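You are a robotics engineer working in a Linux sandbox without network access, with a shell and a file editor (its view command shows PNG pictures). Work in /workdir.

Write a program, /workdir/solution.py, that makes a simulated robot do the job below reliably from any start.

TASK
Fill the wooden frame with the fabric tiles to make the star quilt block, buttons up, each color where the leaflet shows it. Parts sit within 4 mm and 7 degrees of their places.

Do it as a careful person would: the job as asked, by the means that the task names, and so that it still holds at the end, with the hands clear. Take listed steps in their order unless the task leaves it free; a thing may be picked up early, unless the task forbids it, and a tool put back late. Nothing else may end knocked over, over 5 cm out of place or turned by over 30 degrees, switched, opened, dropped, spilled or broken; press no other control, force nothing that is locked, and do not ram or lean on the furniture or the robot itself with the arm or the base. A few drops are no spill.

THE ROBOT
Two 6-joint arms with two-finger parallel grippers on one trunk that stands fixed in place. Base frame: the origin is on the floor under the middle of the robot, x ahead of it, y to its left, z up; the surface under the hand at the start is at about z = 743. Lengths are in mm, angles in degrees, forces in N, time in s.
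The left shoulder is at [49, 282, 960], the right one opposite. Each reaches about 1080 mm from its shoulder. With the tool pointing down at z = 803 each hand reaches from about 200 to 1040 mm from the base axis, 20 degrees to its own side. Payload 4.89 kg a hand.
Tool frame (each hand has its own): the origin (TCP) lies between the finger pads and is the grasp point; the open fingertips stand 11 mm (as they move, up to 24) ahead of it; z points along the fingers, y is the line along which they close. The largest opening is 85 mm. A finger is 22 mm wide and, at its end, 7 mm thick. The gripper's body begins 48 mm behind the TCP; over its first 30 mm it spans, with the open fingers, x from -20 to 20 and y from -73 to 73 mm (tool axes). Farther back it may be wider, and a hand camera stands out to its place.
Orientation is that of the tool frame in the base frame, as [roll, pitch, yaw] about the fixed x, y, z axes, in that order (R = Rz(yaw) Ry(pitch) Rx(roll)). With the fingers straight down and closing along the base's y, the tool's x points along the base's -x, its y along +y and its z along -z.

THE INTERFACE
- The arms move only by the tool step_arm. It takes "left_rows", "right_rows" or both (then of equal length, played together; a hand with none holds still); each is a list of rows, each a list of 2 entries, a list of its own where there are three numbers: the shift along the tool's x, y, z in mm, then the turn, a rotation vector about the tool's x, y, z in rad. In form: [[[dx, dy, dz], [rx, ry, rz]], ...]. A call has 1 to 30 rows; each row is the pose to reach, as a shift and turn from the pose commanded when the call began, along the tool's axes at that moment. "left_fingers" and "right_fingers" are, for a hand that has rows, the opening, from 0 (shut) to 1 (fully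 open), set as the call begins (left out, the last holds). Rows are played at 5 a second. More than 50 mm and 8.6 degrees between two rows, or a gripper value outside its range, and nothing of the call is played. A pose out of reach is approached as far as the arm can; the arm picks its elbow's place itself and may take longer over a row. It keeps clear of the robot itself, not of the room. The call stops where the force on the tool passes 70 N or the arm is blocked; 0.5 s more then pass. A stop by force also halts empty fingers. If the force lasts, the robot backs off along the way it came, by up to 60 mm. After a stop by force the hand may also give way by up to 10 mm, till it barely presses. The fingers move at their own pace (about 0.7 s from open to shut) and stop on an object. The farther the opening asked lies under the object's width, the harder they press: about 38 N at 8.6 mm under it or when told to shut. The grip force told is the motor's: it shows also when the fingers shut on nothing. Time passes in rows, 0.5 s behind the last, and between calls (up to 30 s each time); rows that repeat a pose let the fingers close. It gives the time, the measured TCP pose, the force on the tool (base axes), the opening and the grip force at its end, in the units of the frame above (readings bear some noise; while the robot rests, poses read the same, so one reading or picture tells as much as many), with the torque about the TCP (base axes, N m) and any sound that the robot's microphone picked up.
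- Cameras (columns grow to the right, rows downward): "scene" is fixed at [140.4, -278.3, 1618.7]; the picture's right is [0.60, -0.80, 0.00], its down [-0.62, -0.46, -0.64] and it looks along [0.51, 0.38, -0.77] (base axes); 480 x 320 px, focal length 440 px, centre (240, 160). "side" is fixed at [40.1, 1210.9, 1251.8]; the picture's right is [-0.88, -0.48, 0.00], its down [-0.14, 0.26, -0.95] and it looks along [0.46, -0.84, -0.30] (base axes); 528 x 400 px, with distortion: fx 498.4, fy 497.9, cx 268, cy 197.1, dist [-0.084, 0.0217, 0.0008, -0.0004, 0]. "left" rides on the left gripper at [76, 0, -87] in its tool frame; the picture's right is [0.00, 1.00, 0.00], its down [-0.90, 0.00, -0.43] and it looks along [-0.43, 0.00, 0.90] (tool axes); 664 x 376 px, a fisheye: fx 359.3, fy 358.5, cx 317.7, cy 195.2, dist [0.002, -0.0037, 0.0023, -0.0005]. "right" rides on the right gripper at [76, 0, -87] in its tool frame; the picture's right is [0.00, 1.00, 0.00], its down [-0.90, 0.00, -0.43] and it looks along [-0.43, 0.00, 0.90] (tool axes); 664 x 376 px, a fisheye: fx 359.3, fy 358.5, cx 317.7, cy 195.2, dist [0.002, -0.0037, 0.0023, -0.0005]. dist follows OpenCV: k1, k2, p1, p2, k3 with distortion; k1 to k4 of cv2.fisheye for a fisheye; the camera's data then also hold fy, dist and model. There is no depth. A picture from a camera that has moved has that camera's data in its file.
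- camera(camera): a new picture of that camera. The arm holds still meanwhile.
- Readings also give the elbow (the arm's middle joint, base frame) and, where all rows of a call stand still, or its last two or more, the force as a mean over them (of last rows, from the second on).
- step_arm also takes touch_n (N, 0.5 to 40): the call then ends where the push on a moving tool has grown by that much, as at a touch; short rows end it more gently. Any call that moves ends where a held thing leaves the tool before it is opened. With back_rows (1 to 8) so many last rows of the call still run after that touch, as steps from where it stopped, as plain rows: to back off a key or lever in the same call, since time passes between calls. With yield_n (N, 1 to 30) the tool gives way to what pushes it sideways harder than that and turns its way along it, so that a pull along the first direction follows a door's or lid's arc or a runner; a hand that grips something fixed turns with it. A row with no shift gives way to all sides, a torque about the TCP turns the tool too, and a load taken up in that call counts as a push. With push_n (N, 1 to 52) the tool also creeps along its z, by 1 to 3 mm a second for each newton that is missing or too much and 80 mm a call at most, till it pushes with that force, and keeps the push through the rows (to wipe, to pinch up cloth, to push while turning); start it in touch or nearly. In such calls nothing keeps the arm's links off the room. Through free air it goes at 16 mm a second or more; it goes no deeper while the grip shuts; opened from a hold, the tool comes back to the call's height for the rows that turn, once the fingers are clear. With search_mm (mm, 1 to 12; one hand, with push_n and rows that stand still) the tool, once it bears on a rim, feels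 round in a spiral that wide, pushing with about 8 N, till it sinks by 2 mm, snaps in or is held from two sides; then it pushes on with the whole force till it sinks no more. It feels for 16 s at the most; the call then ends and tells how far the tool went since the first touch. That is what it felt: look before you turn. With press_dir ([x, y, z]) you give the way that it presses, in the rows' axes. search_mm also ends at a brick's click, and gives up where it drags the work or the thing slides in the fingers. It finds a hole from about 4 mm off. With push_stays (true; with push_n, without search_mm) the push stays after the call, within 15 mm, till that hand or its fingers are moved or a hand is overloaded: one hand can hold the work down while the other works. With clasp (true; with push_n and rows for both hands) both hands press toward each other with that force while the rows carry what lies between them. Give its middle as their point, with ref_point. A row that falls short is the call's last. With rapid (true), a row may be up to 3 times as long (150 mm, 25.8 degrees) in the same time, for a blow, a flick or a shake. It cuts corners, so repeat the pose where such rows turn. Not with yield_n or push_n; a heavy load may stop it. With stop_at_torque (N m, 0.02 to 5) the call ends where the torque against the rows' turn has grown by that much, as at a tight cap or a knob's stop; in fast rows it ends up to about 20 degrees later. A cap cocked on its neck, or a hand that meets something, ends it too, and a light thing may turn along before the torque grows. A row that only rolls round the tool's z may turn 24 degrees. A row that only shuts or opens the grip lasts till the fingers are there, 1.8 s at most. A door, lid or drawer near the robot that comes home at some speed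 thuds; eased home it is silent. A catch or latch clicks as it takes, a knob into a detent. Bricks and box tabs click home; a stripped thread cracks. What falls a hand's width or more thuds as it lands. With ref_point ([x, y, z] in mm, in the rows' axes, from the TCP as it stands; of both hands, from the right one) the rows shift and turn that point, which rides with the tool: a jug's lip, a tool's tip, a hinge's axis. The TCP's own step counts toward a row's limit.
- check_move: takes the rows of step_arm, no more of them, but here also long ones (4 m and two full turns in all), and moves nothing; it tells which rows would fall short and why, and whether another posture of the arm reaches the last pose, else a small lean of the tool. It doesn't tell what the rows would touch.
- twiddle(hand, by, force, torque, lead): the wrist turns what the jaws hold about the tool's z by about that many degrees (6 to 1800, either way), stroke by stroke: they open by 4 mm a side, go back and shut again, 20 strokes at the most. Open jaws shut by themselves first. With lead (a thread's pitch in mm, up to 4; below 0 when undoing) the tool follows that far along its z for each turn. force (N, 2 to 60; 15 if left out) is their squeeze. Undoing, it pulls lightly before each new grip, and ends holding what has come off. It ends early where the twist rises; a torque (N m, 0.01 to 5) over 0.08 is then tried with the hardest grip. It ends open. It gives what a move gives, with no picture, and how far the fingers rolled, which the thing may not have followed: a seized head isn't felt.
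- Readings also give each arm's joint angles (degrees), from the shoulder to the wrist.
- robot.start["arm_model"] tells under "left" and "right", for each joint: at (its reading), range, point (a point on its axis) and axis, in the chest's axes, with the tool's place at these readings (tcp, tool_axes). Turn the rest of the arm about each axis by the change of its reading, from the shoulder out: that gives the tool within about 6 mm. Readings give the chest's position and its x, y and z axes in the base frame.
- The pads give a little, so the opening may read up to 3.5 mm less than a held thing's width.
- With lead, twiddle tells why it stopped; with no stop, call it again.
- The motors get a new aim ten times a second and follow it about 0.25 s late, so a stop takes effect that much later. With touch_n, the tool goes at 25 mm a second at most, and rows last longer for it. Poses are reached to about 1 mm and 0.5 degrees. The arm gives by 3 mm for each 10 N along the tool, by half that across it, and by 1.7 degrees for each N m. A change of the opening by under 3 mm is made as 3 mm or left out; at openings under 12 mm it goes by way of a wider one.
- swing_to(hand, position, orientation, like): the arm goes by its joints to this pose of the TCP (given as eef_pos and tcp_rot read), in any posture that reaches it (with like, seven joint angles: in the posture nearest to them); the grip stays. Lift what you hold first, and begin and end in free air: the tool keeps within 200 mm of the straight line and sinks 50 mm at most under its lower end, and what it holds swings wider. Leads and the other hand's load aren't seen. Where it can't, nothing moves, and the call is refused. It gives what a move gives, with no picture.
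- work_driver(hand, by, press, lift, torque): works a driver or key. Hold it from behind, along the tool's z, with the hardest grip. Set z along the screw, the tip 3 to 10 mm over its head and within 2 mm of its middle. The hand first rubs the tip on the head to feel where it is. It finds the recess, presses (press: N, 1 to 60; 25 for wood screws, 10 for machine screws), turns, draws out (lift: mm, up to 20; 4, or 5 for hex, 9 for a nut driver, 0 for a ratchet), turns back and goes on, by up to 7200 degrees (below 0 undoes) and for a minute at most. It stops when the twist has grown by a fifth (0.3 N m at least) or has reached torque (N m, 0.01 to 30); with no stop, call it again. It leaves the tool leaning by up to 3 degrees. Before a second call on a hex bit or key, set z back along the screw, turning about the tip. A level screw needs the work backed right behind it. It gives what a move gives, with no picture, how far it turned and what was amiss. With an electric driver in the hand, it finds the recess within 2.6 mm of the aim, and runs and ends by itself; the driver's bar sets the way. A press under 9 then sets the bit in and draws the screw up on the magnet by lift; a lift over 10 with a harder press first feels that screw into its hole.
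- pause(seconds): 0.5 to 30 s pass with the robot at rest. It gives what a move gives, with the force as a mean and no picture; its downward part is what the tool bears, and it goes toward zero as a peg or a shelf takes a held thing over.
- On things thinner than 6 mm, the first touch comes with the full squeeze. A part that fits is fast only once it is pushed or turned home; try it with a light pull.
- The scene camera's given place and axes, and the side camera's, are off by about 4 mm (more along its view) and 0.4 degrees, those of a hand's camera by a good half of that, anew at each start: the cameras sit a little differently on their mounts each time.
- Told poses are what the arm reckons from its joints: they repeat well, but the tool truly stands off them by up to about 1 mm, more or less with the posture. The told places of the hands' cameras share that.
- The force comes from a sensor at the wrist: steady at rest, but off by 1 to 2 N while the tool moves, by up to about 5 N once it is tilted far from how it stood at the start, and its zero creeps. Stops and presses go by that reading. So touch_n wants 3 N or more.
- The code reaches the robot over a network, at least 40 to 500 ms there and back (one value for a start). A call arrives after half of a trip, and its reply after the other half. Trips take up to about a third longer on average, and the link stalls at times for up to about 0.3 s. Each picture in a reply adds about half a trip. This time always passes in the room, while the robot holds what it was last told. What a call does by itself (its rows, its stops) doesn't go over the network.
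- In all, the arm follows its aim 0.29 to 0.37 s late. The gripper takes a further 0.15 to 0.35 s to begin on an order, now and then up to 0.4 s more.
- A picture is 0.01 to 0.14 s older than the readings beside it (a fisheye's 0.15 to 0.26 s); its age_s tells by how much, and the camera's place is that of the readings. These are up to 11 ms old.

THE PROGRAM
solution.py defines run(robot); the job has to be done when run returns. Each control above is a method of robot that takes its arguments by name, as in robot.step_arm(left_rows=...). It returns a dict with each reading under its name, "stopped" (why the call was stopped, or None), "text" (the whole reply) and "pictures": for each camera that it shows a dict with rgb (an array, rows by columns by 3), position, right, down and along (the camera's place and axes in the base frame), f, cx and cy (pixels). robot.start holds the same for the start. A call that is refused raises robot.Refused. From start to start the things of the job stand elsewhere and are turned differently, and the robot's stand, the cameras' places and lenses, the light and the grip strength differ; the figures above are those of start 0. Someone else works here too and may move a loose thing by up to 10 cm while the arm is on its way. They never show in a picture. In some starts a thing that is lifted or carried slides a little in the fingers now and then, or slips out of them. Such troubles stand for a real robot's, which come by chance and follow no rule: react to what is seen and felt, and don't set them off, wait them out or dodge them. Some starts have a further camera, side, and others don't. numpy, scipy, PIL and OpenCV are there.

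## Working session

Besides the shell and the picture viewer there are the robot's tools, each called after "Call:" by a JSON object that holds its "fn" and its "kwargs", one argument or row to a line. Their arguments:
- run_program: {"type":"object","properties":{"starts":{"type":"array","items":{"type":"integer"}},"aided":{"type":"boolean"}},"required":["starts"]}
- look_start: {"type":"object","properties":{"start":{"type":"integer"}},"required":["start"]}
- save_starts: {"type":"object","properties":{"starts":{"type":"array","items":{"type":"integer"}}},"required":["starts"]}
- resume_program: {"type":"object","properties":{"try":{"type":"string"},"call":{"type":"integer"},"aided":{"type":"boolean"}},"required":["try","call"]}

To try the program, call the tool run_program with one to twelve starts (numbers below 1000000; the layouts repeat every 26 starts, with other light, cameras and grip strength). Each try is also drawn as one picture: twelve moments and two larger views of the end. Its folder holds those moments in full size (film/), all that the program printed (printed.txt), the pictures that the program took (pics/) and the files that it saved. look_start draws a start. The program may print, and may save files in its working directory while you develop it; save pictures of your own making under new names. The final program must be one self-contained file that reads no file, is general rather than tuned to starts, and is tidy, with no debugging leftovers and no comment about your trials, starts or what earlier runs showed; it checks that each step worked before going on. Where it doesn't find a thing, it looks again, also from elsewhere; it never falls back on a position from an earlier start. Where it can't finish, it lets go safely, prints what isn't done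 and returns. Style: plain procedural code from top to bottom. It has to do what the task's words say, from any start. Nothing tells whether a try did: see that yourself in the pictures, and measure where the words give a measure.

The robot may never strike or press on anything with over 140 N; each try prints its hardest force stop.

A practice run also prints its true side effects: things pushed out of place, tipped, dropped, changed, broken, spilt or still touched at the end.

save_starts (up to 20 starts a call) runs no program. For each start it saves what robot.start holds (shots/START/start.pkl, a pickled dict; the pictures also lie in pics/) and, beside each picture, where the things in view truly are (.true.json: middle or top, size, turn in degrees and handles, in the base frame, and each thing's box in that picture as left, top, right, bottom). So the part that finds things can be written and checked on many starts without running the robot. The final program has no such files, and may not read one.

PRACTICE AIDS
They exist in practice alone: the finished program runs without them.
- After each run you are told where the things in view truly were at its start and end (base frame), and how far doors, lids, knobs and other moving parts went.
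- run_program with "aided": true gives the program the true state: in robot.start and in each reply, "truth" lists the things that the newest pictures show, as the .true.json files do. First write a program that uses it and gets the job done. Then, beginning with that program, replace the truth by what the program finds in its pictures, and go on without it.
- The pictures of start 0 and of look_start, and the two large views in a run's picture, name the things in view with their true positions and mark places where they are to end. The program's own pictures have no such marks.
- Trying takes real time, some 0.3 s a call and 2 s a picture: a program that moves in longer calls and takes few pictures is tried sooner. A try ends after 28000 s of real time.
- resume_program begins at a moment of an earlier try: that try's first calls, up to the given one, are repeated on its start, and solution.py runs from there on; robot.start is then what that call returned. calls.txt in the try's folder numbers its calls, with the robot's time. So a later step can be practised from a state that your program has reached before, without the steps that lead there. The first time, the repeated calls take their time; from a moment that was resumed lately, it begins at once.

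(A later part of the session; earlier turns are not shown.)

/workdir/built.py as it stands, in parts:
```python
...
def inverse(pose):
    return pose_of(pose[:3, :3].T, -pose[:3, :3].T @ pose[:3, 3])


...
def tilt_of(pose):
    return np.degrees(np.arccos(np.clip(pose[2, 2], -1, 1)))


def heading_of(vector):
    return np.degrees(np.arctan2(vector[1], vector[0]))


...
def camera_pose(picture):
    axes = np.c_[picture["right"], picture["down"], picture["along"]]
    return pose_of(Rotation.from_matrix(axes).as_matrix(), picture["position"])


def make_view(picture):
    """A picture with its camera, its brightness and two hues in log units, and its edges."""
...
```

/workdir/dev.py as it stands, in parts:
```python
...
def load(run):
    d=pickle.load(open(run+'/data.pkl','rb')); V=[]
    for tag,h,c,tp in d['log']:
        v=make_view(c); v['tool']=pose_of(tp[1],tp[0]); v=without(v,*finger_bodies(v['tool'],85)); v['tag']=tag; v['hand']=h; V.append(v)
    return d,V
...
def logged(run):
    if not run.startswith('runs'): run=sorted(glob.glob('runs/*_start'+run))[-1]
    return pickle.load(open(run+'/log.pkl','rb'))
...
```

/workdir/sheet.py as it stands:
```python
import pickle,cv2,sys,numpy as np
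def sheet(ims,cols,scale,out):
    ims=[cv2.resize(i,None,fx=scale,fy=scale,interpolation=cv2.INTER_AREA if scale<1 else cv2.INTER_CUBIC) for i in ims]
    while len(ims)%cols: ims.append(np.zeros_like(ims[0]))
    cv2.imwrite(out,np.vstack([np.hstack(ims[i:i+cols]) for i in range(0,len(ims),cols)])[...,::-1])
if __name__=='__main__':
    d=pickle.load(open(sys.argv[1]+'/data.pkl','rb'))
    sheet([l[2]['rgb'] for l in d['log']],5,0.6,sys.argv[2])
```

```bash
cd /workdir && cat > t36.py <<'E'
from dev import *
import json,io,contextlib
from PIL import Image
D=logged('runs/018_start128');L=D['log'];job=D['job']
told={h:inverse(e['tool'])@camera_pose(e['picture']) for e in L[:8] for h in [e['hand']]}
def pic(i):
    f=glob.glob('runs/017_start128/pics/%03d_*.png'%i)[0];h=f.split('_')[-1][:-4]
    p=json.load(open(f[:-3]+'json'));p['rgb']=np.array(Image.open(f).convert('RGB'));v=make_view(p)
    v['tool']=v['pose']@inverse(told[h]);v['pose']=v['tool']@job['mount'][h];v['grey']=job['grey'][h];v['hand']=h;return v
F=L[28]['frame'].copy();F[2,3]=743.6
if __name__=='__main__':
    N=sorted(int(f.split('/')[-1].split('_')[0]) for f in glob.glob('runs/017_start128/pics/*.png'))
    for i in N:
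        if i<70 or i>620: continue
        v=pic(i);t=inverse(F)@v['tool']
        if t[2,3]<92 and abs(t[:2,3]).max()<100: print(i,v['hand'][0],t[:3,3].round(1),round(heading_of(t[:3,0])),round(180-tilt_of(t)),end=' | ')
    print()
    for i in (25,28,31,34): print('ref',i,(inverse(F)@L[i]['tool'])[:3,3].round(1))
E
python t36.py; sed -n 108,135p runs/017_start128/calls.txt | tr '\n' '|' | sed 's/  */ /g'
```

```text
76 r [-63.3 -63.5  83.2] -105 0 | 95 l [-62.7  63.7  82.2] -180 0 | 111 l [65.8 66.  82.4] -180 0 | 115 l [67.9 65.5 82. ] -180 0 | 120 l [68. 66. 82.] -180 0 | 146 l [67.1 66.4 83.4] -180 0 | 150 l [67.4 65.7 82.5] 180 0 | 155 l [66.6 65.2 82.8] -180 0 | 180 l [ 67.5 -62.8  82.1] 150 0 | 184 l [ 67.7 -63.6  82.5] 150 0 | 189 l [ 68.  -63.3  82.3] 150 0 | 227 l [ 67.5 -64.2  81.8] 165 0 | 232 l [ 68.3 -63.   82.3] 165 0 | 236 l [ 68.5 -63.1  82.4] 165 0 | 260 l [ 69.4 -64.7  83.9] 135 0 | 265 l [ 67.3 -63.5  82.6] 136 0 | 270 l [ 67.2 -63.1  83.4] 136 0 | 295 l [ 67.3 -63.2  82.5] 165 0 | 299 l [ 67.9 -63.   82.3] 165 0 | 303 l [ 67.8 -62.5  82.8] 165 0 | 358 l [ 69.1 -64.9  83.1] 135 0 | 361 l [ 67.5 -62.8  82.7] 141 0 | 366 l [ 67.7 -63.   82.3] 141 0 | 370 l [ 68.2 -63.5  83. ] 137 0 | 393 l [66.  64.1 83.1] -164 0 | 397 l [67.6 66.  81.4] -164 0 | 401 l [66.9 65.3 81.7] -164 0 | 425 l [68.4 65.9 82.1] 165 0 | 429 l [68.2 65.6 82.4] 166 0 | 433 l [67.7 64.9 82.6] 165 0 | 456 l [67.  67.3 82.2] -179 0 | 460 l [68.3 65.7 81.9] -180 0 | 464 l [67.1 65.5 81.7] -180 0 | 489 l [ 69.2 -63.3  82.7] 150 0 | 494 l [ 67.4 -63.5  83.2] 151 0 | 498 l [ 67.8 -63.6  83. ] 151 0 | 521 l [ 68.  -64.1  82.1] -179 0 | 525 l [ 69.3 -63.   82. ] -180 0 | 529 l [ 69.1 -63.1  82.1] -179 0 | 552 l [ 67.3 -63.2  83.1] -150 0 | 557 l [ 66.9 -62.2  82.3] -149 0 | 561 l [ 67.7 -62.5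  82.6] -149 0 | 584 l [ 3.7 67.5 82.2] 166 0 | 598 l [70.2  1.2 83.8] -180 0 | 613 r [-67.8  -1.2  82.1] -165 0 | 
ref 25 [-63.5 -63.   83.3]
ref 28 [-63.9  63.9  81.5]
ref 31 [64.3 64.6 81.5]
ref 34 [ 61.9 -62.9  81.9]
108 196.9 s camera|109 200.1 s step_arm|110 200.3 s camera|111 203.5 s step_arm|112 203.7 s camera|113 207.2 s step_arm|114 207.4 s camera|115 211.0 s step_arm|116 213.0 s step_arm|117 214.7 s step_arm|118 217.8 s step_arm|119 218.0 s camera|120 220.8 s step_arm|121 222.2 s step_arm|122 223.7 s step_arm|123 223.9 s camera|124 226.7 s step_arm|125 228.2 s step_arm|126 229.6 s step_arm|127 229.9 s camera|128 232.9 s step_arm|129 234.4 s step_arm|130 237.1 s step_arm|131 237.3 s camera|132 239.2 s step_arm|133 243.5 s step_arm|134 245.1 s step_arm|135 247.6 s step_arm|
```

```bash
cd /workdir && ls && cat mk.sh && wc -l parts/* && cat parts/p6*.py
```

```text
__pycache__
built.py
debug_tail.py
dev.py
drop_tail.py
ed.py
fits.pkl
flip_tail.py
m1.py
mk.sh
o1.txt
o2.txt
parts
parts_006
parts_009
parts_011
parts_012
parts_013
parts_016
pics
rep.py
runs
sheet.py
shots
solution.py
solution_017.py
start0
t1.py
t10.py
t11.py
t12.py
t13.py
t14.py
t15.py
t16.py
t17.py
t18.py
t19.py
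t2.py
t20.py
t21.py
t22.py
t23.py
t24.py
t25.py
t26.py
t27.py
t28.py
t29.py
t3.py
t30.py
t31.py
t32.py
t33.py
t34.py
t35.py
t36.py
t4.py
t5.py
t6.py
t7.py
t8.py
t9.py
tr.py
v
#!/bin/bash
cd /workdir
if [ "$1" = final ]; then cat parts/p*.py | grep -v '# DEBUG' > solution.py; else (cat parts/p*.py debug_tail.py; echo "_TIPPED_ONLY = ${TIP:-0}"; cat <<'X'
import builtins as _b
_OUT = open("trace.txt", "w")
def print(*a, **k):
    _b.print(*a, **k, file=_OUT, flush=True)
X
) > solution.py; fi
python -m py_compile solution.py && wc -l solution.py
  102 parts/p1_geom.py
  230 parts/p2_view.py
  266 parts/p3_find.py
  148 parts/p4_plan.py
   84 parts/p5_move.py
  213 parts/p6_scene.py
  306 parts/p7_work.py
 1349 total
# ---------------------------------------------------------------- the frame and the leaflet in the scene

def frame_fit(views, frame):
    return edge_support(views, frame_edges(6), frame[None])[0]


def find_frame(job):
    """Get the frame's rough pose from the first pictures, or else from a sweep over the table."""
    views = [make_view(picture) for picture in job["robot"].start["pictures"].values()]
    for spot in (None, *box((700, 500), (0, 250, -250), (ROUGH_MAT_HEIGHT,))):
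        if spot is not None:
            views = look_round(job, nearer_hand(job, spot), spot, 380)
        frame = spot_frame(views, ROUGH_MAT_HEIGHT)
        if frame is not None:
            job["frame"], job["centre"] = frame, frame[:3, 3]
            if all(calibrate(job, hand) for hand in HANDS):
                job["centre"] = job["frame"][:3, 3]
                return True
    return False


def calibrate(job, hand):
    """Look at the frame from several sides to learn its pose, the camera's mounting and its grey."""
    for distance in (270, 310, 350):
        centre = apply(job["frame"], (0, 0, FRAME_TOP / 2))
        views = look_round(job, hand, centre, distance) + look_at(job, hand, centre, distance - 20, 0, -15)
        rough = spot_frame(views, job["frame"][2, 3])
        for _ in range(0 if rough is None else 3):
            job["frame"] = rough
            mount, frame = fit_mount(views, job["mount"][hand], rough)
            fitted = mounted(views, mount)
            print("calibrate", hand, frame[:3, 3].round(1), round(yaw_of(frame), 2), round(frame_fit(fitted, frame), 2))  # DEBUG
            if frame_fit(fitted, frame) > 0.85:
                mat = apply(frame, box(range(-100, 101, 10), (-FRAME_OUTER - 12, FRAME_OUTER + 12), (0,)))
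                shown = [(view, project(view, mat)) for view in fitted]
                tones = np.concatenate([sample(view["tone"], pixels)[is_clear(view, pixels)] for view, pixels in shown])
                job["frame"], job["level"][hand] = frame, frame[2, 3]
                job["mount"][hand], job["grey"][hand] = mount, np.median(tones, 0)
                return True
    return False


def follow_frame(job, hand, views, wide=False):
    """Fit the frame's pose anew to the hand's views; False if it isn't seen where it was, or anywhere if wide."""
    frame = spot_frame(views, job["level"][hand]) if wide else job["frame"].copy()
    if frame is None:
        return False
    frame[2, 3] = job["level"][hand]
    if wide:
        frame = search_pose(views, frame_edges(25), frame, freedom(4, 4, 0, 0, 0, 1.5))
        frame = frame @ turn("z", 90 * round((yaw_of(job["frame"]) - yaw_of(frame)) / 90))
    views = [without(view, *tile_bodies(laid_tiles(dict(job, frame=frame)))) for view in views]
    frame = fit_pose(views, frame_edges(4), frame, freedom(1, 1, 0, 0, 0, 0.3))
    print("  frame", (step_between(job["frame"], frame)[[0, 1, 5]] * (1, 1, 57.3)).round(2), round(frame_fit(views, frame), 2))  # DEBUG
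    if frame_fit(views, frame) < 0.65:
        return False
    job["frame"] = frame
    return True


def view_frame(job, hand):
    """Views of the whole frame, with its pose brought up to date; none if it isn't found."""
    for distance in (250, 340):
        views = look_round(job, hand, apply(job["frame"], (0, 0, FRAME_TOP)), distance)
        if views and (follow_frame(job, hand, views) or follow_frame(job, hand, views, True)):
            return views
    return []


def study_leaflet(job):
    views = []
    for across, heading in ((-110, 0), (-150, 25), (-60, -25), (60, 0), (150, 0), (-220, 0)):
        spot = apply(job["frame"], (FRAME_OUTER + 90, across, 60))
        views += look_at(job, nearer_hand(job, spot), spot, 300, heading, -25)
        job["leaflet"] = read_leaflet(views[-3:], job["frame"], job["places"]) if len(views) > 1 else None
        if job["leaflet"] is not None:
            return True
    return False


# ---------------------------------------------------------------- the tiles in the scene

def open_places(job, colour):
    return [place for place in job["places"] if place["colour"] == colour and not place["filled"]]


def loose_tiles(job, colour):
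    return [tile for tile in job["loose"] if tile["colour"] == colour]


def forget(job, tile):
    job["loose"] = [other for other in job["loose"] if other is not tile]


def levels_near(job, spot):
    """The heights of what a tile may rest on there."""
    out = abs(apply(inverse(job["frame"]), spot)[:2]).max()
    levels = (FRAME_FLOOR, FRAME_FLOOR + FABRIC_Z) if out < FRAME_OUTER else (0, -MAT_THICKNESS)
    return job["frame"][2, 3] + np.array(levels)


def settle(job, views, tile):
    """Make a tile that lies nearly flat on known ground lie exactly so."""
    colour, pose = tile["colour"], tile["pose"]
    heights = apply(pose, [a for a, _, _ in sides_of(OUTLINE[colour])])[:, 2]
    tile["flat"] = False
    for level in levels_near(job, pose[:3, 3]):
        if abs(heights - level).max() < 5.5:
            flat = shift(*pose[:2, 3], level) @ turn("z", yaw_of(pose))
            flat = fit_pose(views, tile_edges(colour, 4), flat, freedom(3, 3, 0.2, 0, 0, 5))
            if tile_merit(views, colour, flat[None])[0] > tile["merit"] - 0.09:
                tile.update(pose=flat, flat=True)
    tile["well seen"] = tile["flat"] or sum(nearness(view, pose[:3, 3]) for view in views) > 2.5


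def rivals_of(tile, others):
    """Those of the others that would take up the same room as the tile."""
    cores = [apply(one["pose"], body_of(one["colour"]) * (0.5, 0.5, 0) + FABRIC_Z / 2 * UP) for one in [tile] + others]
    return [other for other, core in zip(others, cores[1:])
            if min(tile_gaps([other], cores[0]).min(), tile_gaps([tile], core).min()) < -1]


def enlist(job, tile):
    """Add a tile to the loose ones, in place of fainter sightings at the same spot."""
    rivals = rivals_of(tile, job["loose"])
    if all(other["merit"] < tile["merit"] for other in rivals):
        for other in rivals:
            forget(job, other)
        job["loose"].append(tile)


def find_tiles(job, views, colour, grid):
    """Enlist the missing tiles of one colour that the views show over the grid. Gives the doubtful spots."""
    missing, found = len(open_places(job, colour)) - len(loose_tiles(job, colour)), []
    if missing <= 0 or not views:
        return []
    known = job["loose"] + laid_tiles(job)
    alike = [tile for tile in known if tile["colour"] == colour]
    paper = [apply(job["leaflet"], corner + box((0, 100), (0, 100), (0,)))
             for corner in box((15, 115, 215), range(-250, 250, 100), (0,))]
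    blanked = [without(view, *paper, *tile_bodies(alike)) for view in views]
    wall = box((FRAME_INNER, FRAME_OUTER), (-FRAME_OUTER, 0, FRAME_OUTER), (0, FRAME_TOP))
    walls = [apply(job["frame"] @ turn("z", side), wall) for side in range(0, 360, 90)]
    bare = [without(view, *walls, *tile_bodies(known)) for view in blanked]
    for spots, most in ((likely_spots(blanked, colour, grid), missing + 4), (busy_spots(bare, grid), missing + 8)):
        for spot in spots:
            sure, near = [tile for tile in found if tile["merit"] > 0.7], views_of(blanked, spot)
            if len(sure) == missing or len(found) == most:
                break
            if len(near) > 1 and tile_gaps(alike + sure, spot + np.outer((-10, 0, 10), UP)).min() > 0:
                tile = locate_tile(near, colour, spot, levels_near(job, spot))
                unblanked_merit = tile_merit(views_of(views, spot), colour, tile["pose"][None])[0]
                tile["merit"] = min(tile["merit"], unblanked_merit + 0.05)
                outdone = any(other.get("merit", np.inf) > tile["merit"] for other in rivals_of(tile, known + sure))
                hidden = len(views_of(blanked, apply(tile["pose"], SEAM_Z * UP))) < 2
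                settle(job, near, tile)
                found.append(dict(tile, merit=0) if outdone or hidden else tile)
    found.sort(key=lambda tile: -tile["merit"])
    for tile in found:
        print("  found", colour, apply(inverse(job["frame"]), tile["pose"][:3, 3]).round(), round(tilt_of(tile["pose"])), round(tile["merit"], 2))  # DEBUG
        if tile["merit"] > LEAST_MERIT and len(loose_tiles(job, colour)) < len(open_places(job, colour)):
            enlist(job, tile)
    return [tile["pose"][:3, 3] for tile in found if FAINT_MERIT < tile["merit"] <= LEAST_MERIT]


def survey(job):
    """Look over the whole work area, each time from somewhat other places, and list the loose tiles anew."""
    views, centre, variety = [], job["centre"], 50 if job["doubts"] else 20
    for hand in sorted(HANDS, key=lambda hand: hand != job["working"]):
        for x, y in ((90, 150), (130, 290), (110, 400), (-40, 380), (-170, 350), (-170, 130), (-30, 150)):
            spot = centre + (x, HANDS[hand] * y, 0) + np.r_[DICE.uniform(-variety, variety, 2), 0]
            views += look_at(job, hand, spot, 290, DICE.uniform(-variety, variety), 10)
    job["loose"], grid = [], ground_grid(centre + (-40, 0, SEAM_Z), *WORK_AREA, GRID)
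    for colour in 2 * list(OUTLINE):
        job["doubts"][colour] = find_tiles(job, views, colour, grid)[:3]


def look_for(job, colour, spot, distances=(210, 290)):
    """Look for a missing tile round about a spot, from three sides: closely first, then more widely."""
    spot, count = np.r_[spot[:2], levels_near(job, spot).mean() + FABRIC_Z], len(loose_tiles(job, colour))
    for distance in distances:
        if len(loose_tiles(job, colour)) == count:
            views = look_round(job, nearer_hand(job, spot), spot, distance, 75)
            find_tiles(job, views, colour, ground_grid(spot, 0.75 * distance, 0.75 * distance, GRID))


def look_again(job, tile):
    forget(job, tile)
    look_for(job, tile["colour"], tile["pose"][:3, 3])


def seek(job, colour):
    """Make sure of a loose tile of the colour: look closely at the doubtful spots, else survey again."""
    for attempt in range(4):
        if attempt and not loose_tiles(job, colour):
            survey(job)
        while job["doubts"][colour] and not loose_tiles(job, colour):
            look_for(job, colour, job["doubts"][colour].pop(0), (210,))
    return bool(loose_tiles(job, colour))


def sits_in_place(job, views, place):
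    """Whether the views show a tile of the right colour lying in the place."""
    colour, pose = place["colour"], job["frame"] @ place["pose"]
    rim = np.array([row for a, b, _ in sides_of(OUTLINE[colour])
                    for row in edge_points(a + (FABRIC_Z - 1) * UP, b + (FABRIC_Z - 1) * UP, UP, 0 * UP, 0, 3)])
    seen = fit_pose(views, rim, pose, freedom(2, 2, 0, 0, 0, 3), (3, 3, 2, 2))
    off = inverse(pose) @ seen
    support, contrast = edge_support(views, rim, seen[None])[0], tile_contrast(views, colour, seen[None])[0]
    print("  sits", colour, off[:2, 3].round(1), round(yaw_of(off), 1), round(support, 2), round(contrast, 2))  # DEBUG
    return support > 0.45 and contrast > 0.08 and np.linalg.norm(off[:2, 3]) < 3.6 and abs(yaw_of(off)) < 6
```

```bash
cd /workdir && cat parts/p7*.py; cat t34.py; cat t36.py
```

```text
# ---------------------------------------------------------------- handling the tiles

def pick_up(job, tile, plan):
    """Take a last look at the tile, grip it and lift it. Gives the grip as it came about, or None."""
    colour, hand, grip, back = tile["colour"], plan["hand"], plan["grip"], shift(0, 0, -CARRY_HEIGHT)
    take_turn(job, hand)
    rise(job, hand)
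    move(job, hand, tile["pose"] @ grip @ back, opening=plan["width"] + PICK_PLAY)
    job["held width"] = plan["width"]
    views = [look(job, hand)]
    free = freedom(2, 2, 0, 0, 0, 4) if tile["flat"] else freedom(0.5, 0.5, 0.3, 0.5, 0.5, 1)
    tile["pose"] = fit_pose(views, tile_edges(colour, 3), tile["pose"], free)
    print("  before grip", round(tile_merit(views, colour, tile["pose"][None])[0], 2))  # DEBUG
    if tile_merit(views, colour, tile["pose"][None])[0] < 0.45:
        return None
    goal = tile["pose"] @ grip
    move(job, hand, goal, stride=5, touch=5)
    if np.linalg.norm(step_between(goal, tool_pose(job, hand))[:3]) < 3:
        set_fingers(job, hand, 0)
    grip = grip @ shift(*step_between(goal, tool_pose(job, hand))[:3] * (1, 0, 1))
    print("  gripped", job["reading"][hand + "_width"], step_between(goal, tool_pose(job, hand))[:3].round(1))  # DEBUG
    if not is_holding(job, hand):
        set_fingers(job, hand, plan["width"] + PICK_PLAY)
        move(job, hand, goal @ back)
    rise(job, hand)
    return grip if still_holding(job, hand) else None


def still_holding(job, hand):
    """Whether the tile is still between the fingers; after a stop they are given time to close."""
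    if job["reading"]["stopped"] and is_holding(job, hand):
        job["reading"] = job["robot"].pause(seconds=0.5)
    return is_holding(job, hand)


def grip_seen(view, colour, grip, most_slip):
    """The grip as the hand's camera shows it, spun or not; None if the tile has slipped too far in the fingers."""
    model, expected = tile_edges(colour, 2), view["tool"] @ inverse(grip)
    outline = model[model[:, 9:12].any(1)]
    spun = np.array([expected @ turn("z", yaw) for yaw in range(-44, 45, 2)])
    pose = spun[edge_support([view], outline, spun, "wide edges").argmax()]
    pose = fit_pose([view], outline, pose, freedom(1.5, 1.5, 0.1, 0.15, 0.15, 5), (8, 6, 4, 3, 2, 2, 2))
    support, slip = edge_support([view], outline, pose[None])[0], np.linalg.norm((pose - expected)[:3, 3])
    print("  held", (view["tool"][:3, :3].T @ (pose - expected)[:3, 3]).round(1), round(yaw_of(inverse(expected) @ pose), 1), round(support, 2))  # DEBUG
    return inverse(pose) @ view["tool"] if support > 0.45 and slip < most_slip else None


def lower_into(job, hand, grip, goal, open_side):
    """Lower the held tile beside its goal, slide it home and set it down; False if something is in the way."""
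    beside, home = shift(*3.5 * open_side) @ goal @ grip, shift(*-0.8 * open_side) @ goal @ grip
    move(job, hand, shift(0, 0, FABRIC_Z + 8) @ beside, shift(0, 0, 2.5) @ beside, stride=4, touch=4)
    height = tool_pose(job, hand)[2, 3] - beside[2, 3]
    print("  lowered", (tool_pose(job, hand)[:3, 3] - beside[:3, 3]).round(1), bool(job["reading"]["stopped"]))  # DEBUG
    if height > 5.5 or not still_holding(job, hand):
        return False
    if open_side.any():
        move(job, hand, shift(0, 0, height) @ home, stride=1.5, touch=4)
    print("  slid", (tool_pose(job, hand)[:3, 3] - home[:3, 3]).round(1), bool(job["reading"]["stopped"]))  # DEBUG
    if np.linalg.norm(tool_pose(job, hand)[:2, 3] - home[:2, 3]) > 2.5:
        return False
    move(job, hand, shift(0, 0, -6) @ tool_pose(job, hand), stride=1.3, touch=3)
    print("  down", (tool_pose(job, hand)[:3, 3] - home[:3, 3]).round(1), bool(job["reading"]["stopped"]), job["reading"][hand + "_force"])  # DEBUG
    return tool_pose(job, hand)[2, 3] - home[2, 3] < 4


def set_in(job, hand, first_grip, place, spin):
    """Carry the held tile to its place, set it in and let go; False if that didn't come about."""
    colour, grip, blocked = place["colour"], first_grip, 0
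    place["tries"] += 1
    for _ in range(6):
        open_side = job["frame"][:3, :3] @ place["open side"]
        over = shift(*3.5 * open_side) @ job["frame"] @ place["pose"] @ spin @ grip
        rise(job, hand)
        if blocked > 2 or not still_holding(job, hand) or not np.isfinite(arm_strain(job, hand, over[None])[0]):
            return False
        move(job, hand, *(shift(0, 0, height - FRAME_FLOOR) @ over for height in (CARRY_HEIGHT, HOVER_HEIGHT)))
        if not still_holding(job, hand):
            return False
        view = look(job, hand)
        grip, former = grip_seen(view, colour, first_grip, 1.8 + 0.7 * place["tries"]), grip
        if grip is None:
            return False
        if not follow_frame(job, hand, [without(view, apply(view["tool"] @ inverse(grip), body_of(colour)))]):
            if not view_frame(job, hand):
                return False
        elif abs(yaw_of(grip @ inverse(former))) < 5:
            goal = shift(*DICE.normal(0, 0.5 * blocked, 2), 0) @ job["frame"] @ place["pose"] @ spin
            if lower_into(job, hand, grip, goal, open_side * (blocked != 1)):
                set_fingers(job, hand, job["held width"] + RELEASE_PLAY)
                rise(job, hand)
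                return True
            blocked += 1
    return False


def set_down(job, hand, goal):
    """Lower the held tile at a tool pose, and let go once it rests on something."""
    rise(job, hand)
    move(job, hand, shift(0, 0, CARRY_HEIGHT + 10) @ goal, shift(0, 0, 35) @ goal)
    if still_holding(job, hand) and not move(job, hand, shift(0, 0, -MAT_THICKNESS - 8) @ goal, stride=3, touch=3):
        set_fingers(job, hand, job["held width"] + RELEASE_PLAY - 2)
        move(job, hand, tool_pose(job, hand) @ shift(0, 0, -25), stride=4)
    rise(job, hand)


def fingertips(job, hand):
    return apply(tool_pose(job, hand), (0, 0, FINGERTIP))


def put_away(job, hand, tile, grip):
    """Put a tile that is still held down on a free spot, or else where it was, and see where it has come to lie."""
    spot = free_spot(job, hand) if is_holding(job, hand) else None
    if spot is not None and is_holding(job, hand):
        tools = np.array([shift(*spot) @ turn("z", yaw) @ grip for yaw in range(0, 360, 15)])
        set_down(job, hand, tools[arm_strain(job, hand, tools).argmin()])
    if is_holding(job, hand):
        set_down(job, hand, tile["pose"] @ grip)
    look_for(job, tile["colour"], fingertips(job, hand))


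def free_spot(job, hand):
    """A bare patch of table before the frame that both arms reach; None if the hand can't look there."""
    wanted = job["centre"] + (-250, np.clip(-job["centre"][1] / 2, -90, 90), 0)
    views = look_at(job, hand, wanted + (30, 0, 0), 330, 0, 15)
    if not views:
        return None
    grid = ground_grid(wanted - (0, 0, MAT_THICKNESS / 2), 150, 200, GRID)
    clutter = gaussian_filter(abs(ground_edges(views, grid)), 1.5)
    clutter[~is_clear(views[0], project(views[0], grid))] = 1
    clutter[room_gaps(job, grid + (0, 0, MAT_THICKNESS)) < 25] = 2
    costs = cv2.dilate(clutter, cv2.getStructuringElement(cv2.MORPH_ELLIPSE, (41, 41)))
    costs += np.linalg.norm(grid - wanted, axis=2) / 400
    return np.r_[grid[np.unravel_index(costs.argmin(), costs.shape)][:2], job["frame"][2, 3]]


def nudge(job, tile):
    """Draw shut fingers across the top of a tile that can't be gripped as it lies.

    One that stands on a side is tipped back, one that lies face down is rolled outward, any other is drawn nearer.
    """
    body, face, strokes = tile_bodies([tile])[0], tile["pose"][:3, 2], []
    top = DICE.choice(body[body[:, 2] > body[:, 2].max() - 3]) - 9 * UP
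    wanted = DICE.normal((-3 * face[2], 0, 0), 2) - 30 * (TIPPED < tilt_of(tile["pose"]) < FACE_DOWN) * face
    for hand in HANDS:
        for heading in range(0, 360, 20):
            way = apply(turn("z", heading), (1, 0, 0))
            start = ((body - top) @ way).min() - 22
            tips = top + np.outer((start, start / 2 - 6, -12, 12, 36), way) + np.outer((0, 0, 0, 7, 10), UP)
            for lean in (0, 0.3, 0.6, 1):
                direction = unit(lean * wrist_axis(hand, top, -UP)[0] - UP)
                tools = np.array([tool_at(hand, tip - FINGERTIP * direction, direction, 0) for tip in tips])
                strain = arm_strain(job, hand, tools) + finger_strain(job, tools, 0, job["frame"][2, 3], tile)
                strokes.append((strain.max() - way @ wanted, hand, tools))
    cost, hand, tools = min(strokes, key=lambda stroke: stroke[0])
    print("nudge", hand, round(cost, 1), (tools[-1] - tools[0])[:3, 3].round(), tools[0][:3, 2].round(2))  # DEBUG
    if np.isfinite(cost):
        take_turn(job, hand)
        rise(job, hand)
        move(job, hand, shift(0, 0, CARRY_HEIGHT) @ tools[0], opening=0)
        move(job, hand, *tools, stride=4, touch=4)
        rise(job, hand)


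def plan_shift(job, tile, spot):
    """The move that leaves the tile on the spot as nearly button up as can be; None if it can't be gripped."""
    colour, tilt = tile["colour"], tilt_of(tile["pose"])
    ways = [(button_grips(LEANS + STEEP_LEANS), 0, [0])]
    if tilt > TIPPED:
        ways = [(corner_grips(tile), 36, [heading_of(tile["pose"][2])])]
    if tilt > FACE_DOWN:
        ways += [(edge_grips(colour), end_tilt, range(0, 360, 45)) for end_tilt in (36, 60, 85, 110, 130, 150)]
    for grips, end_tilt, high_sides in ways:
        leaning = [turn("y", -end_tilt) @ turn("z", -side) for side in high_sides]
        goals = [shift(*spot - apply(pose, body_of(colour))[:, 2].min() * UP) @ turn("z", yaw) @ pose
                 for pose in leaning for yaw in range(0, 360, 20)]
        plan = best_move(job, tile, *grips, goals)
        if plan["hand"]:
            print("shift", colour, plan["hand"], round(plan["cost"], 1), round(plan["width"]), end_tilt)  # DEBUG
            return dict(plan, pose=goals[plan["goal"]])
    return None


def shift_tile(job, tile):
    """Lay a tile that can't go straight to its place on a free spot, turning its button upward."""
    spot = free_spot(job, nearer_hand(job, tile["pose"][:3, 3]))
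    plan = None if spot is None else plan_shift(job, tile, spot)
    if plan is None:
        nudge(job, tile)
    grip = None if plan is None else pick_up(job, tile, plan)
    if grip is None:
        look_again(job, tile)
        return
    forget(job, tile)
    set_down(job, plan["hand"], plan["pose"] @ grip)
    if is_holding(job, plan["hand"]):
        set_down(job, plan["hand"], tile["pose"] @ grip)
    look_for(job, tile["colour"], fingertips(job, plan["hand"]))


# ---------------------------------------------------------------- the job

def next_plan(job, colour, setbacks):
    """Share the loose tiles of a colour out among its open places, and choose the easiest move.

    After setbacks, other grips get their chance.
    """
    spins = np.array([turn("z", 90 * quarter) for quarter in range(SYMMETRY[colour])])
    grips, costs, width = button_grips(LEANS)
    costs += DICE.uniform(0, 0.5 * max(setbacks - 1, 0), len(costs))
    plans = [[dict(best_move(job, tile, grips, costs, width, job["frame"] @ place["pose"] @ spins),
                   tile=tile, place=place) for place in open_places(job, colour)] for tile in loose_tiles(job, colour)]
    pairs = linear_sum_assignment([[min(plan["cost"], 50) for plan in row] for row in plans])
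    return min((plans[row][column] for row, column in zip(*pairs)),
               key=lambda plan: plan["cost"] + 5 * (plan["hand"] != job["working"]))


def tile_in_the_way(job, tile, place):
    """Another loose tile that lies on this one or in its place, or None."""
    column = [share * point + z * UP for a, b, _ in sides_of(OUTLINE[tile["colour"]]) for point in np.linspace(a, b, 8)
              for share in (0.4, 0.8) for z in (SEAM_Z, FABRIC_Z + 4, BUTTON_Z)]
    points = np.r_[apply(tile["pose"], column), apply(job["frame"] @ place["pose"], column)]
    return next((other for other in job["loose"] if other is not tile and tile_gaps([other], points).min() < 0), None)


def lay_tile(job, plan):
    """Carry out the plan and see whether the tile sits; if it doesn't, it is a loose tile again."""
    tile, place, hand = plan["tile"], plan["place"], plan["hand"]
    grip = pick_up(job, tile, plan)
    if grip is None:
        print(f"A {tile['colour']} tile could not be taken where it was seen; looking again.")
        look_again(job, tile)
        return
    forget(job, tile)
    laid = set_in(job, hand, grip, place, turn("z", 90 * plan["goal"]))
    place["filled"] = laid and (sits_in_place(job, [look(job, hand)], place)
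                                or sits_in_place(job, view_frame(job, hand), place))
    if not place["filled"]:
        trouble = "does not sit right" if laid else "needs a new grip" if is_holding(job, hand) else "has slipped out"
        print(f"A {tile['colour']} tile {trouble}; it will be taken up again.")
        put_away(job, hand, tile, grip)


def lay_colour(job, colour):
    """Fill the open places of one colour, as long as that makes headway."""
    setbacks = 0
    while open_places(job, colour) and setbacks < 14 and seek(job, colour):
        plan = next_plan(job, colour, setbacks)
        tile = tile_in_the_way(job, plan["tile"], plan["place"]) or plan["tile"]
        print("%.0f" % job["reading"]["clock"], colour, plan.get("hand"), round(plan["cost"], 1), tile is plan["tile"], apply(inverse(job["frame"]), tile["pose"][:3, 3]).round(), round(tilt_of(tile["pose"])), "to", plan["place"]["pose"][:2, 3].round(), "lean", 180 - round(tilt_of(plan.get("grip", np.eye(4)))))  # DEBUG
        if not tile["well seen"]:
            look_again(job, tile)
        elif tile is plan["tile"] and plan["hand"]:
            lay_tile(job, plan)
        else:
            shift_tile(job, tile)
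        setbacks = 0 if plan["place"]["filled"] else setbacks + 1
        if setbacks == 7:
            survey(job)


def inspect(job):
    """Look at the whole block and open again each place whose tile doesn't sit right."""
    views = view_frame(job, nearer_hand(job, job["frame"][:3, 3]))
    faulty = [place for place in job["places"] if place["filled"] and not sits_in_place(job, views, place)]
    if faulty:
        views = view_frame(job, "left" if job["working"] == "right" else "right")
    for place in faulty:
        if views and not sits_in_place(job, views, place):
            place["filled"] = False
            look_for(job, place["colour"], (job["frame"] @ place["pose"])[:3, 3])


def lay_block(job):
    if not find_frame(job):
        print("The frame was not found.")
        return
    if not study_leaflet(job):
        print("The leaflet could not be read.")
        return
    survey(job)
    tipped_first(job)  # DEBUG
    most_laid, idle_rounds = 0, 0
    while len(laid_tiles(job)) < len(job["places"]) and idle_rounds < 2:
        for colour in OUTLINE:
            lay_colour(job, colour)
        inspect(job)
        idle_rounds += len(laid_tiles(job)) <= most_laid
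        most_laid = max(most_laid, len(laid_tiles(job)))


def run(robot):
    job = {"robot": robot, "reading": robot.start, "working": None, "grey": {}, "level": {}, "leaflet": None,
           "frame": shift(750, 0, ROUGH_MAT_HEIGHT), "centre": np.array([750, 0, ROUGH_MAT_HEIGHT]),
           "places": block_places(), "loose": [], "doubts": {}, "held width": 2 * BUTTON_RADIUS}
    job["mount"] = {hand: inverse(tool_pose(job, hand)) @ camera_pose(robot.start["pictures"][hand]) for hand in HANDS}
    try:
        lay_block(job)
    except robot.Refused as refusal:
        print("The robot refused a move:", refusal)
    for hand in HANDS:
        if is_holding(job, hand):
            height = fingertips(job, hand)[2] - job["frame"][2, 3] - FABRIC_Z - 5
            set_down(job, hand, shift(0, 0, -height) @ tool_pose(job, hand))
        park(job, hand)
    undone = [place["colour"] or "star point" for place in job["places"] if not place["filled"]]
    print("Tiles not laid: " + ", ".join(undone) if undone else "The star block is laid.")
from dev import *
import json
from PIL import Image
END={111:"793 46 761 -91|794 46 -2|860 -24 -91|863 111 -91|727 115 178|724 -21 89|793 -23 178|796 114 -1|862 44 -91|725 48 88|772 114 -2|862 66 -92|726 25 89|815 -23 179|818 112 88|769 -22 -91",
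112:"760 157 767 -92|761 157 178|694 227 178|825 86 178|830 222 -2|689 92 -92|692 160 88|761 225 -2|758 89 178|828 155 -92|739 225 -2|828 177 -93|693 136 87|781 87 178|786 224 88|693 182 177",
113:"724 161 765 -95|725 162 86|786 87 85|662 235 -95|798 223 -5|651 99 85|656 166 85|792 155 -95|720 93 175|730 229 -5|794 177 -95|655 144 85|742 92 175|708 231 -5|658 189 175|698 95 -95",
114:"776 117 759 -90|776 117 -180|844 185 -90|707 49 -90|708 185 0|843 49 90|707 117 90|844 117 -90|776 49 180|777 185 0|753 185 -1|843 140 -90|707 94 90|799 49 180|799 185 89|843 95 0",
115:"843 190 762 -91|843 190 179|912 257 179|910 121 -91|776 259 89|774 123 89|775 191 89|844 258 -1|911 188 -91|842 122 179|822 259 -1|865 121 179|775 168 89|911 212 -91|775 215 179|867 257 89",
116:"775 238 755 -89|775 237 -179|844 170 -89|842 306 1|706 305 1|708 169 -179|775 305 1|707 237 91|843 239 -89|776 169 -179|751 306 1|799 170 -180|708 214 91|843 262 -89|798 306 91|707 259 -180",
117:"791 286 764 -88|791 288 -178|856 357 -88|725 216 -88|720 352 -178|861 221 -88|723 283 92|788 355 2|859 289 -88|794 218 -178|765 354 2|858 312 -88|724 261 92|817 219 -178|723 306 -178|860 266 2",
118:"757 127 755 -86|757 127 94|820 200 -86|684 190 -176|829 63 94|694 54 94|753 195 4|825 131 -86|763 59 -176|689 122 94|730 193 4|785 61 -176|692 99 94|823 154 -86|775 195 94|826 109 4",
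119:"772 102 763 -92|772 101 88|841 167 -2|706 172 -92|838 31 178|701 36 -92|704 104 88|770 33 178|774 170 -2|840 99 -92|751 171 -2|841 122 -92|792 33 178|705 81 88|704 127 177|839 77 -2",
120:"743 261 758 -90|743 261 0|675 193 -180|810 193 90|674 329 -180|810 329 0|674 261 90|743 193 180|810 262 -90|742 329 0|720 329 0|809 285 -91|674 239 90|765 194 180|675 283 180|811 238 0",
121:"774 148 764 -96|775 148 -6|835 72 -96|849 208 -96|714 223 84|700 87 174|782 215 -6|706 154 84|768 80 174|842 140 -96|844 163 -96|790 77 174|706 132 84|759 218 -6|710 178 173|839 118 -6",
122:"817 182 766 -93|818 182 -3|889 247 -93|753 254 -93|882 111 87|746 118 87|749 185 87|813 114 177|885 179 -93|822 250 -3|886 201 -93|838 113 177|748 163 87|798 252 -2|844 249 87|885 156 -3"}
N=np.array([apply(turn('z',a),(x,y,0))[:2] for a in range(0,360,90) for x,y in((0,0),(67.5,67.5),(0,67.5),(22.5,67.5),(-22.5,67.5))])
ims=[]
def pic(f):
    p=json.load(open(f[:-3]+'json'));p['rgb']=np.array(Image.open(f).convert('RGB'));return make_view(p)
for r,s in END.items():
    R=[np.array(x.split(),float) for x in s.split('|')];F=shift(*R[0][:2],R[0][2]-9.5)@turn('z',R[0][3]+90);T=np.array(R[1:])
    L=apply(inverse(F),T*(1,1,0))[:,:2];d=np.linalg.norm(L[:,None]-N,axis=2).min(1)
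    print(r,'max off %.1f mm, %.0f deg'%(d.max(),abs(wrapped(T[:,2]-R[0][3],90)).max()),end='; ')
    fs=sorted(glob.glob('runs/016_start%d/pics/*[lt]*t.png'%r),key=lambda f:int(f.split('/')[-1].split('_')[0]));fs=sorted([f for f in glob.glob('runs/016_start%d/pics/*.png'%r) if 'left' in f or 'right' in f],key=lambda f:int(f.split('/')[-1].split('_')[0]))
    v=pic(fs[-2]);g=apply(F,ground_grid(np.array([0,0,23.]),120,120,1)[::-1,::-1]);im=sample(v['picture']['rgb'],project(v,g)).copy();cv2.putText(im,str(r),(2,14),0,.5,(0,0,255),2);ims.append(im)
v=pic(fs[10]);P=F@shift(176,0,-10)@turn('y',-60)
for y in (120,-120): ims.append(sample(v['picture']['rgb'],project(v,apply(P,ground_grid(np.array([130,y,0.]),120,120,1)[::-1,::-1]))).copy())
sheet(ims,4,1.2,'v/b.png')
from dev import *
import json,io,contextlib
from PIL import Image
D=logged('runs/018_start128');L=D['log'];job=D['job']
told={h:inverse(e['tool'])@camera_pose(e['picture']) for e in L[:8] for h in [e['hand']]}
def pic(i):
    f=glob.glob('runs/017_start128/pics/%03d_*.png'%i)[0];h=f.split('_')[-1][:-4]
    p=json.load(open(f[:-3]+'json'));p['rgb']=np.array(Image.open(f).convert('RGB'));v=make_view(p)
    v['tool']=v['pose']@inverse(told[h]);v['pose']=v['tool']@job['mount'][h];v['grey']=job['grey'][h];v['hand']=h;return v
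F=L[28]['frame'].copy();F[2,3]=743.6
if __name__=='__main__':
    N=sorted(int(f.split('/')[-1].split('_')[0]) for f in glob.glob('runs/017_start128/pics/*.png'))
    for i in N:
        if i<70 or i>620: continue
        v=pic(i);t=inverse(F)@v['tool']
        if t[2,3]<92 and abs(t[:2,3]).max()<100: print(i,v['hand'][0],t[:3,3].round(1),round(heading_of(t[:3,0])),round(180-tilt_of(t)),end=' | ')
    print()
    for i in (25,28,31,34): print('ref',i,(inverse(F)@L[i]['tool'])[:3,3].round(1))
```

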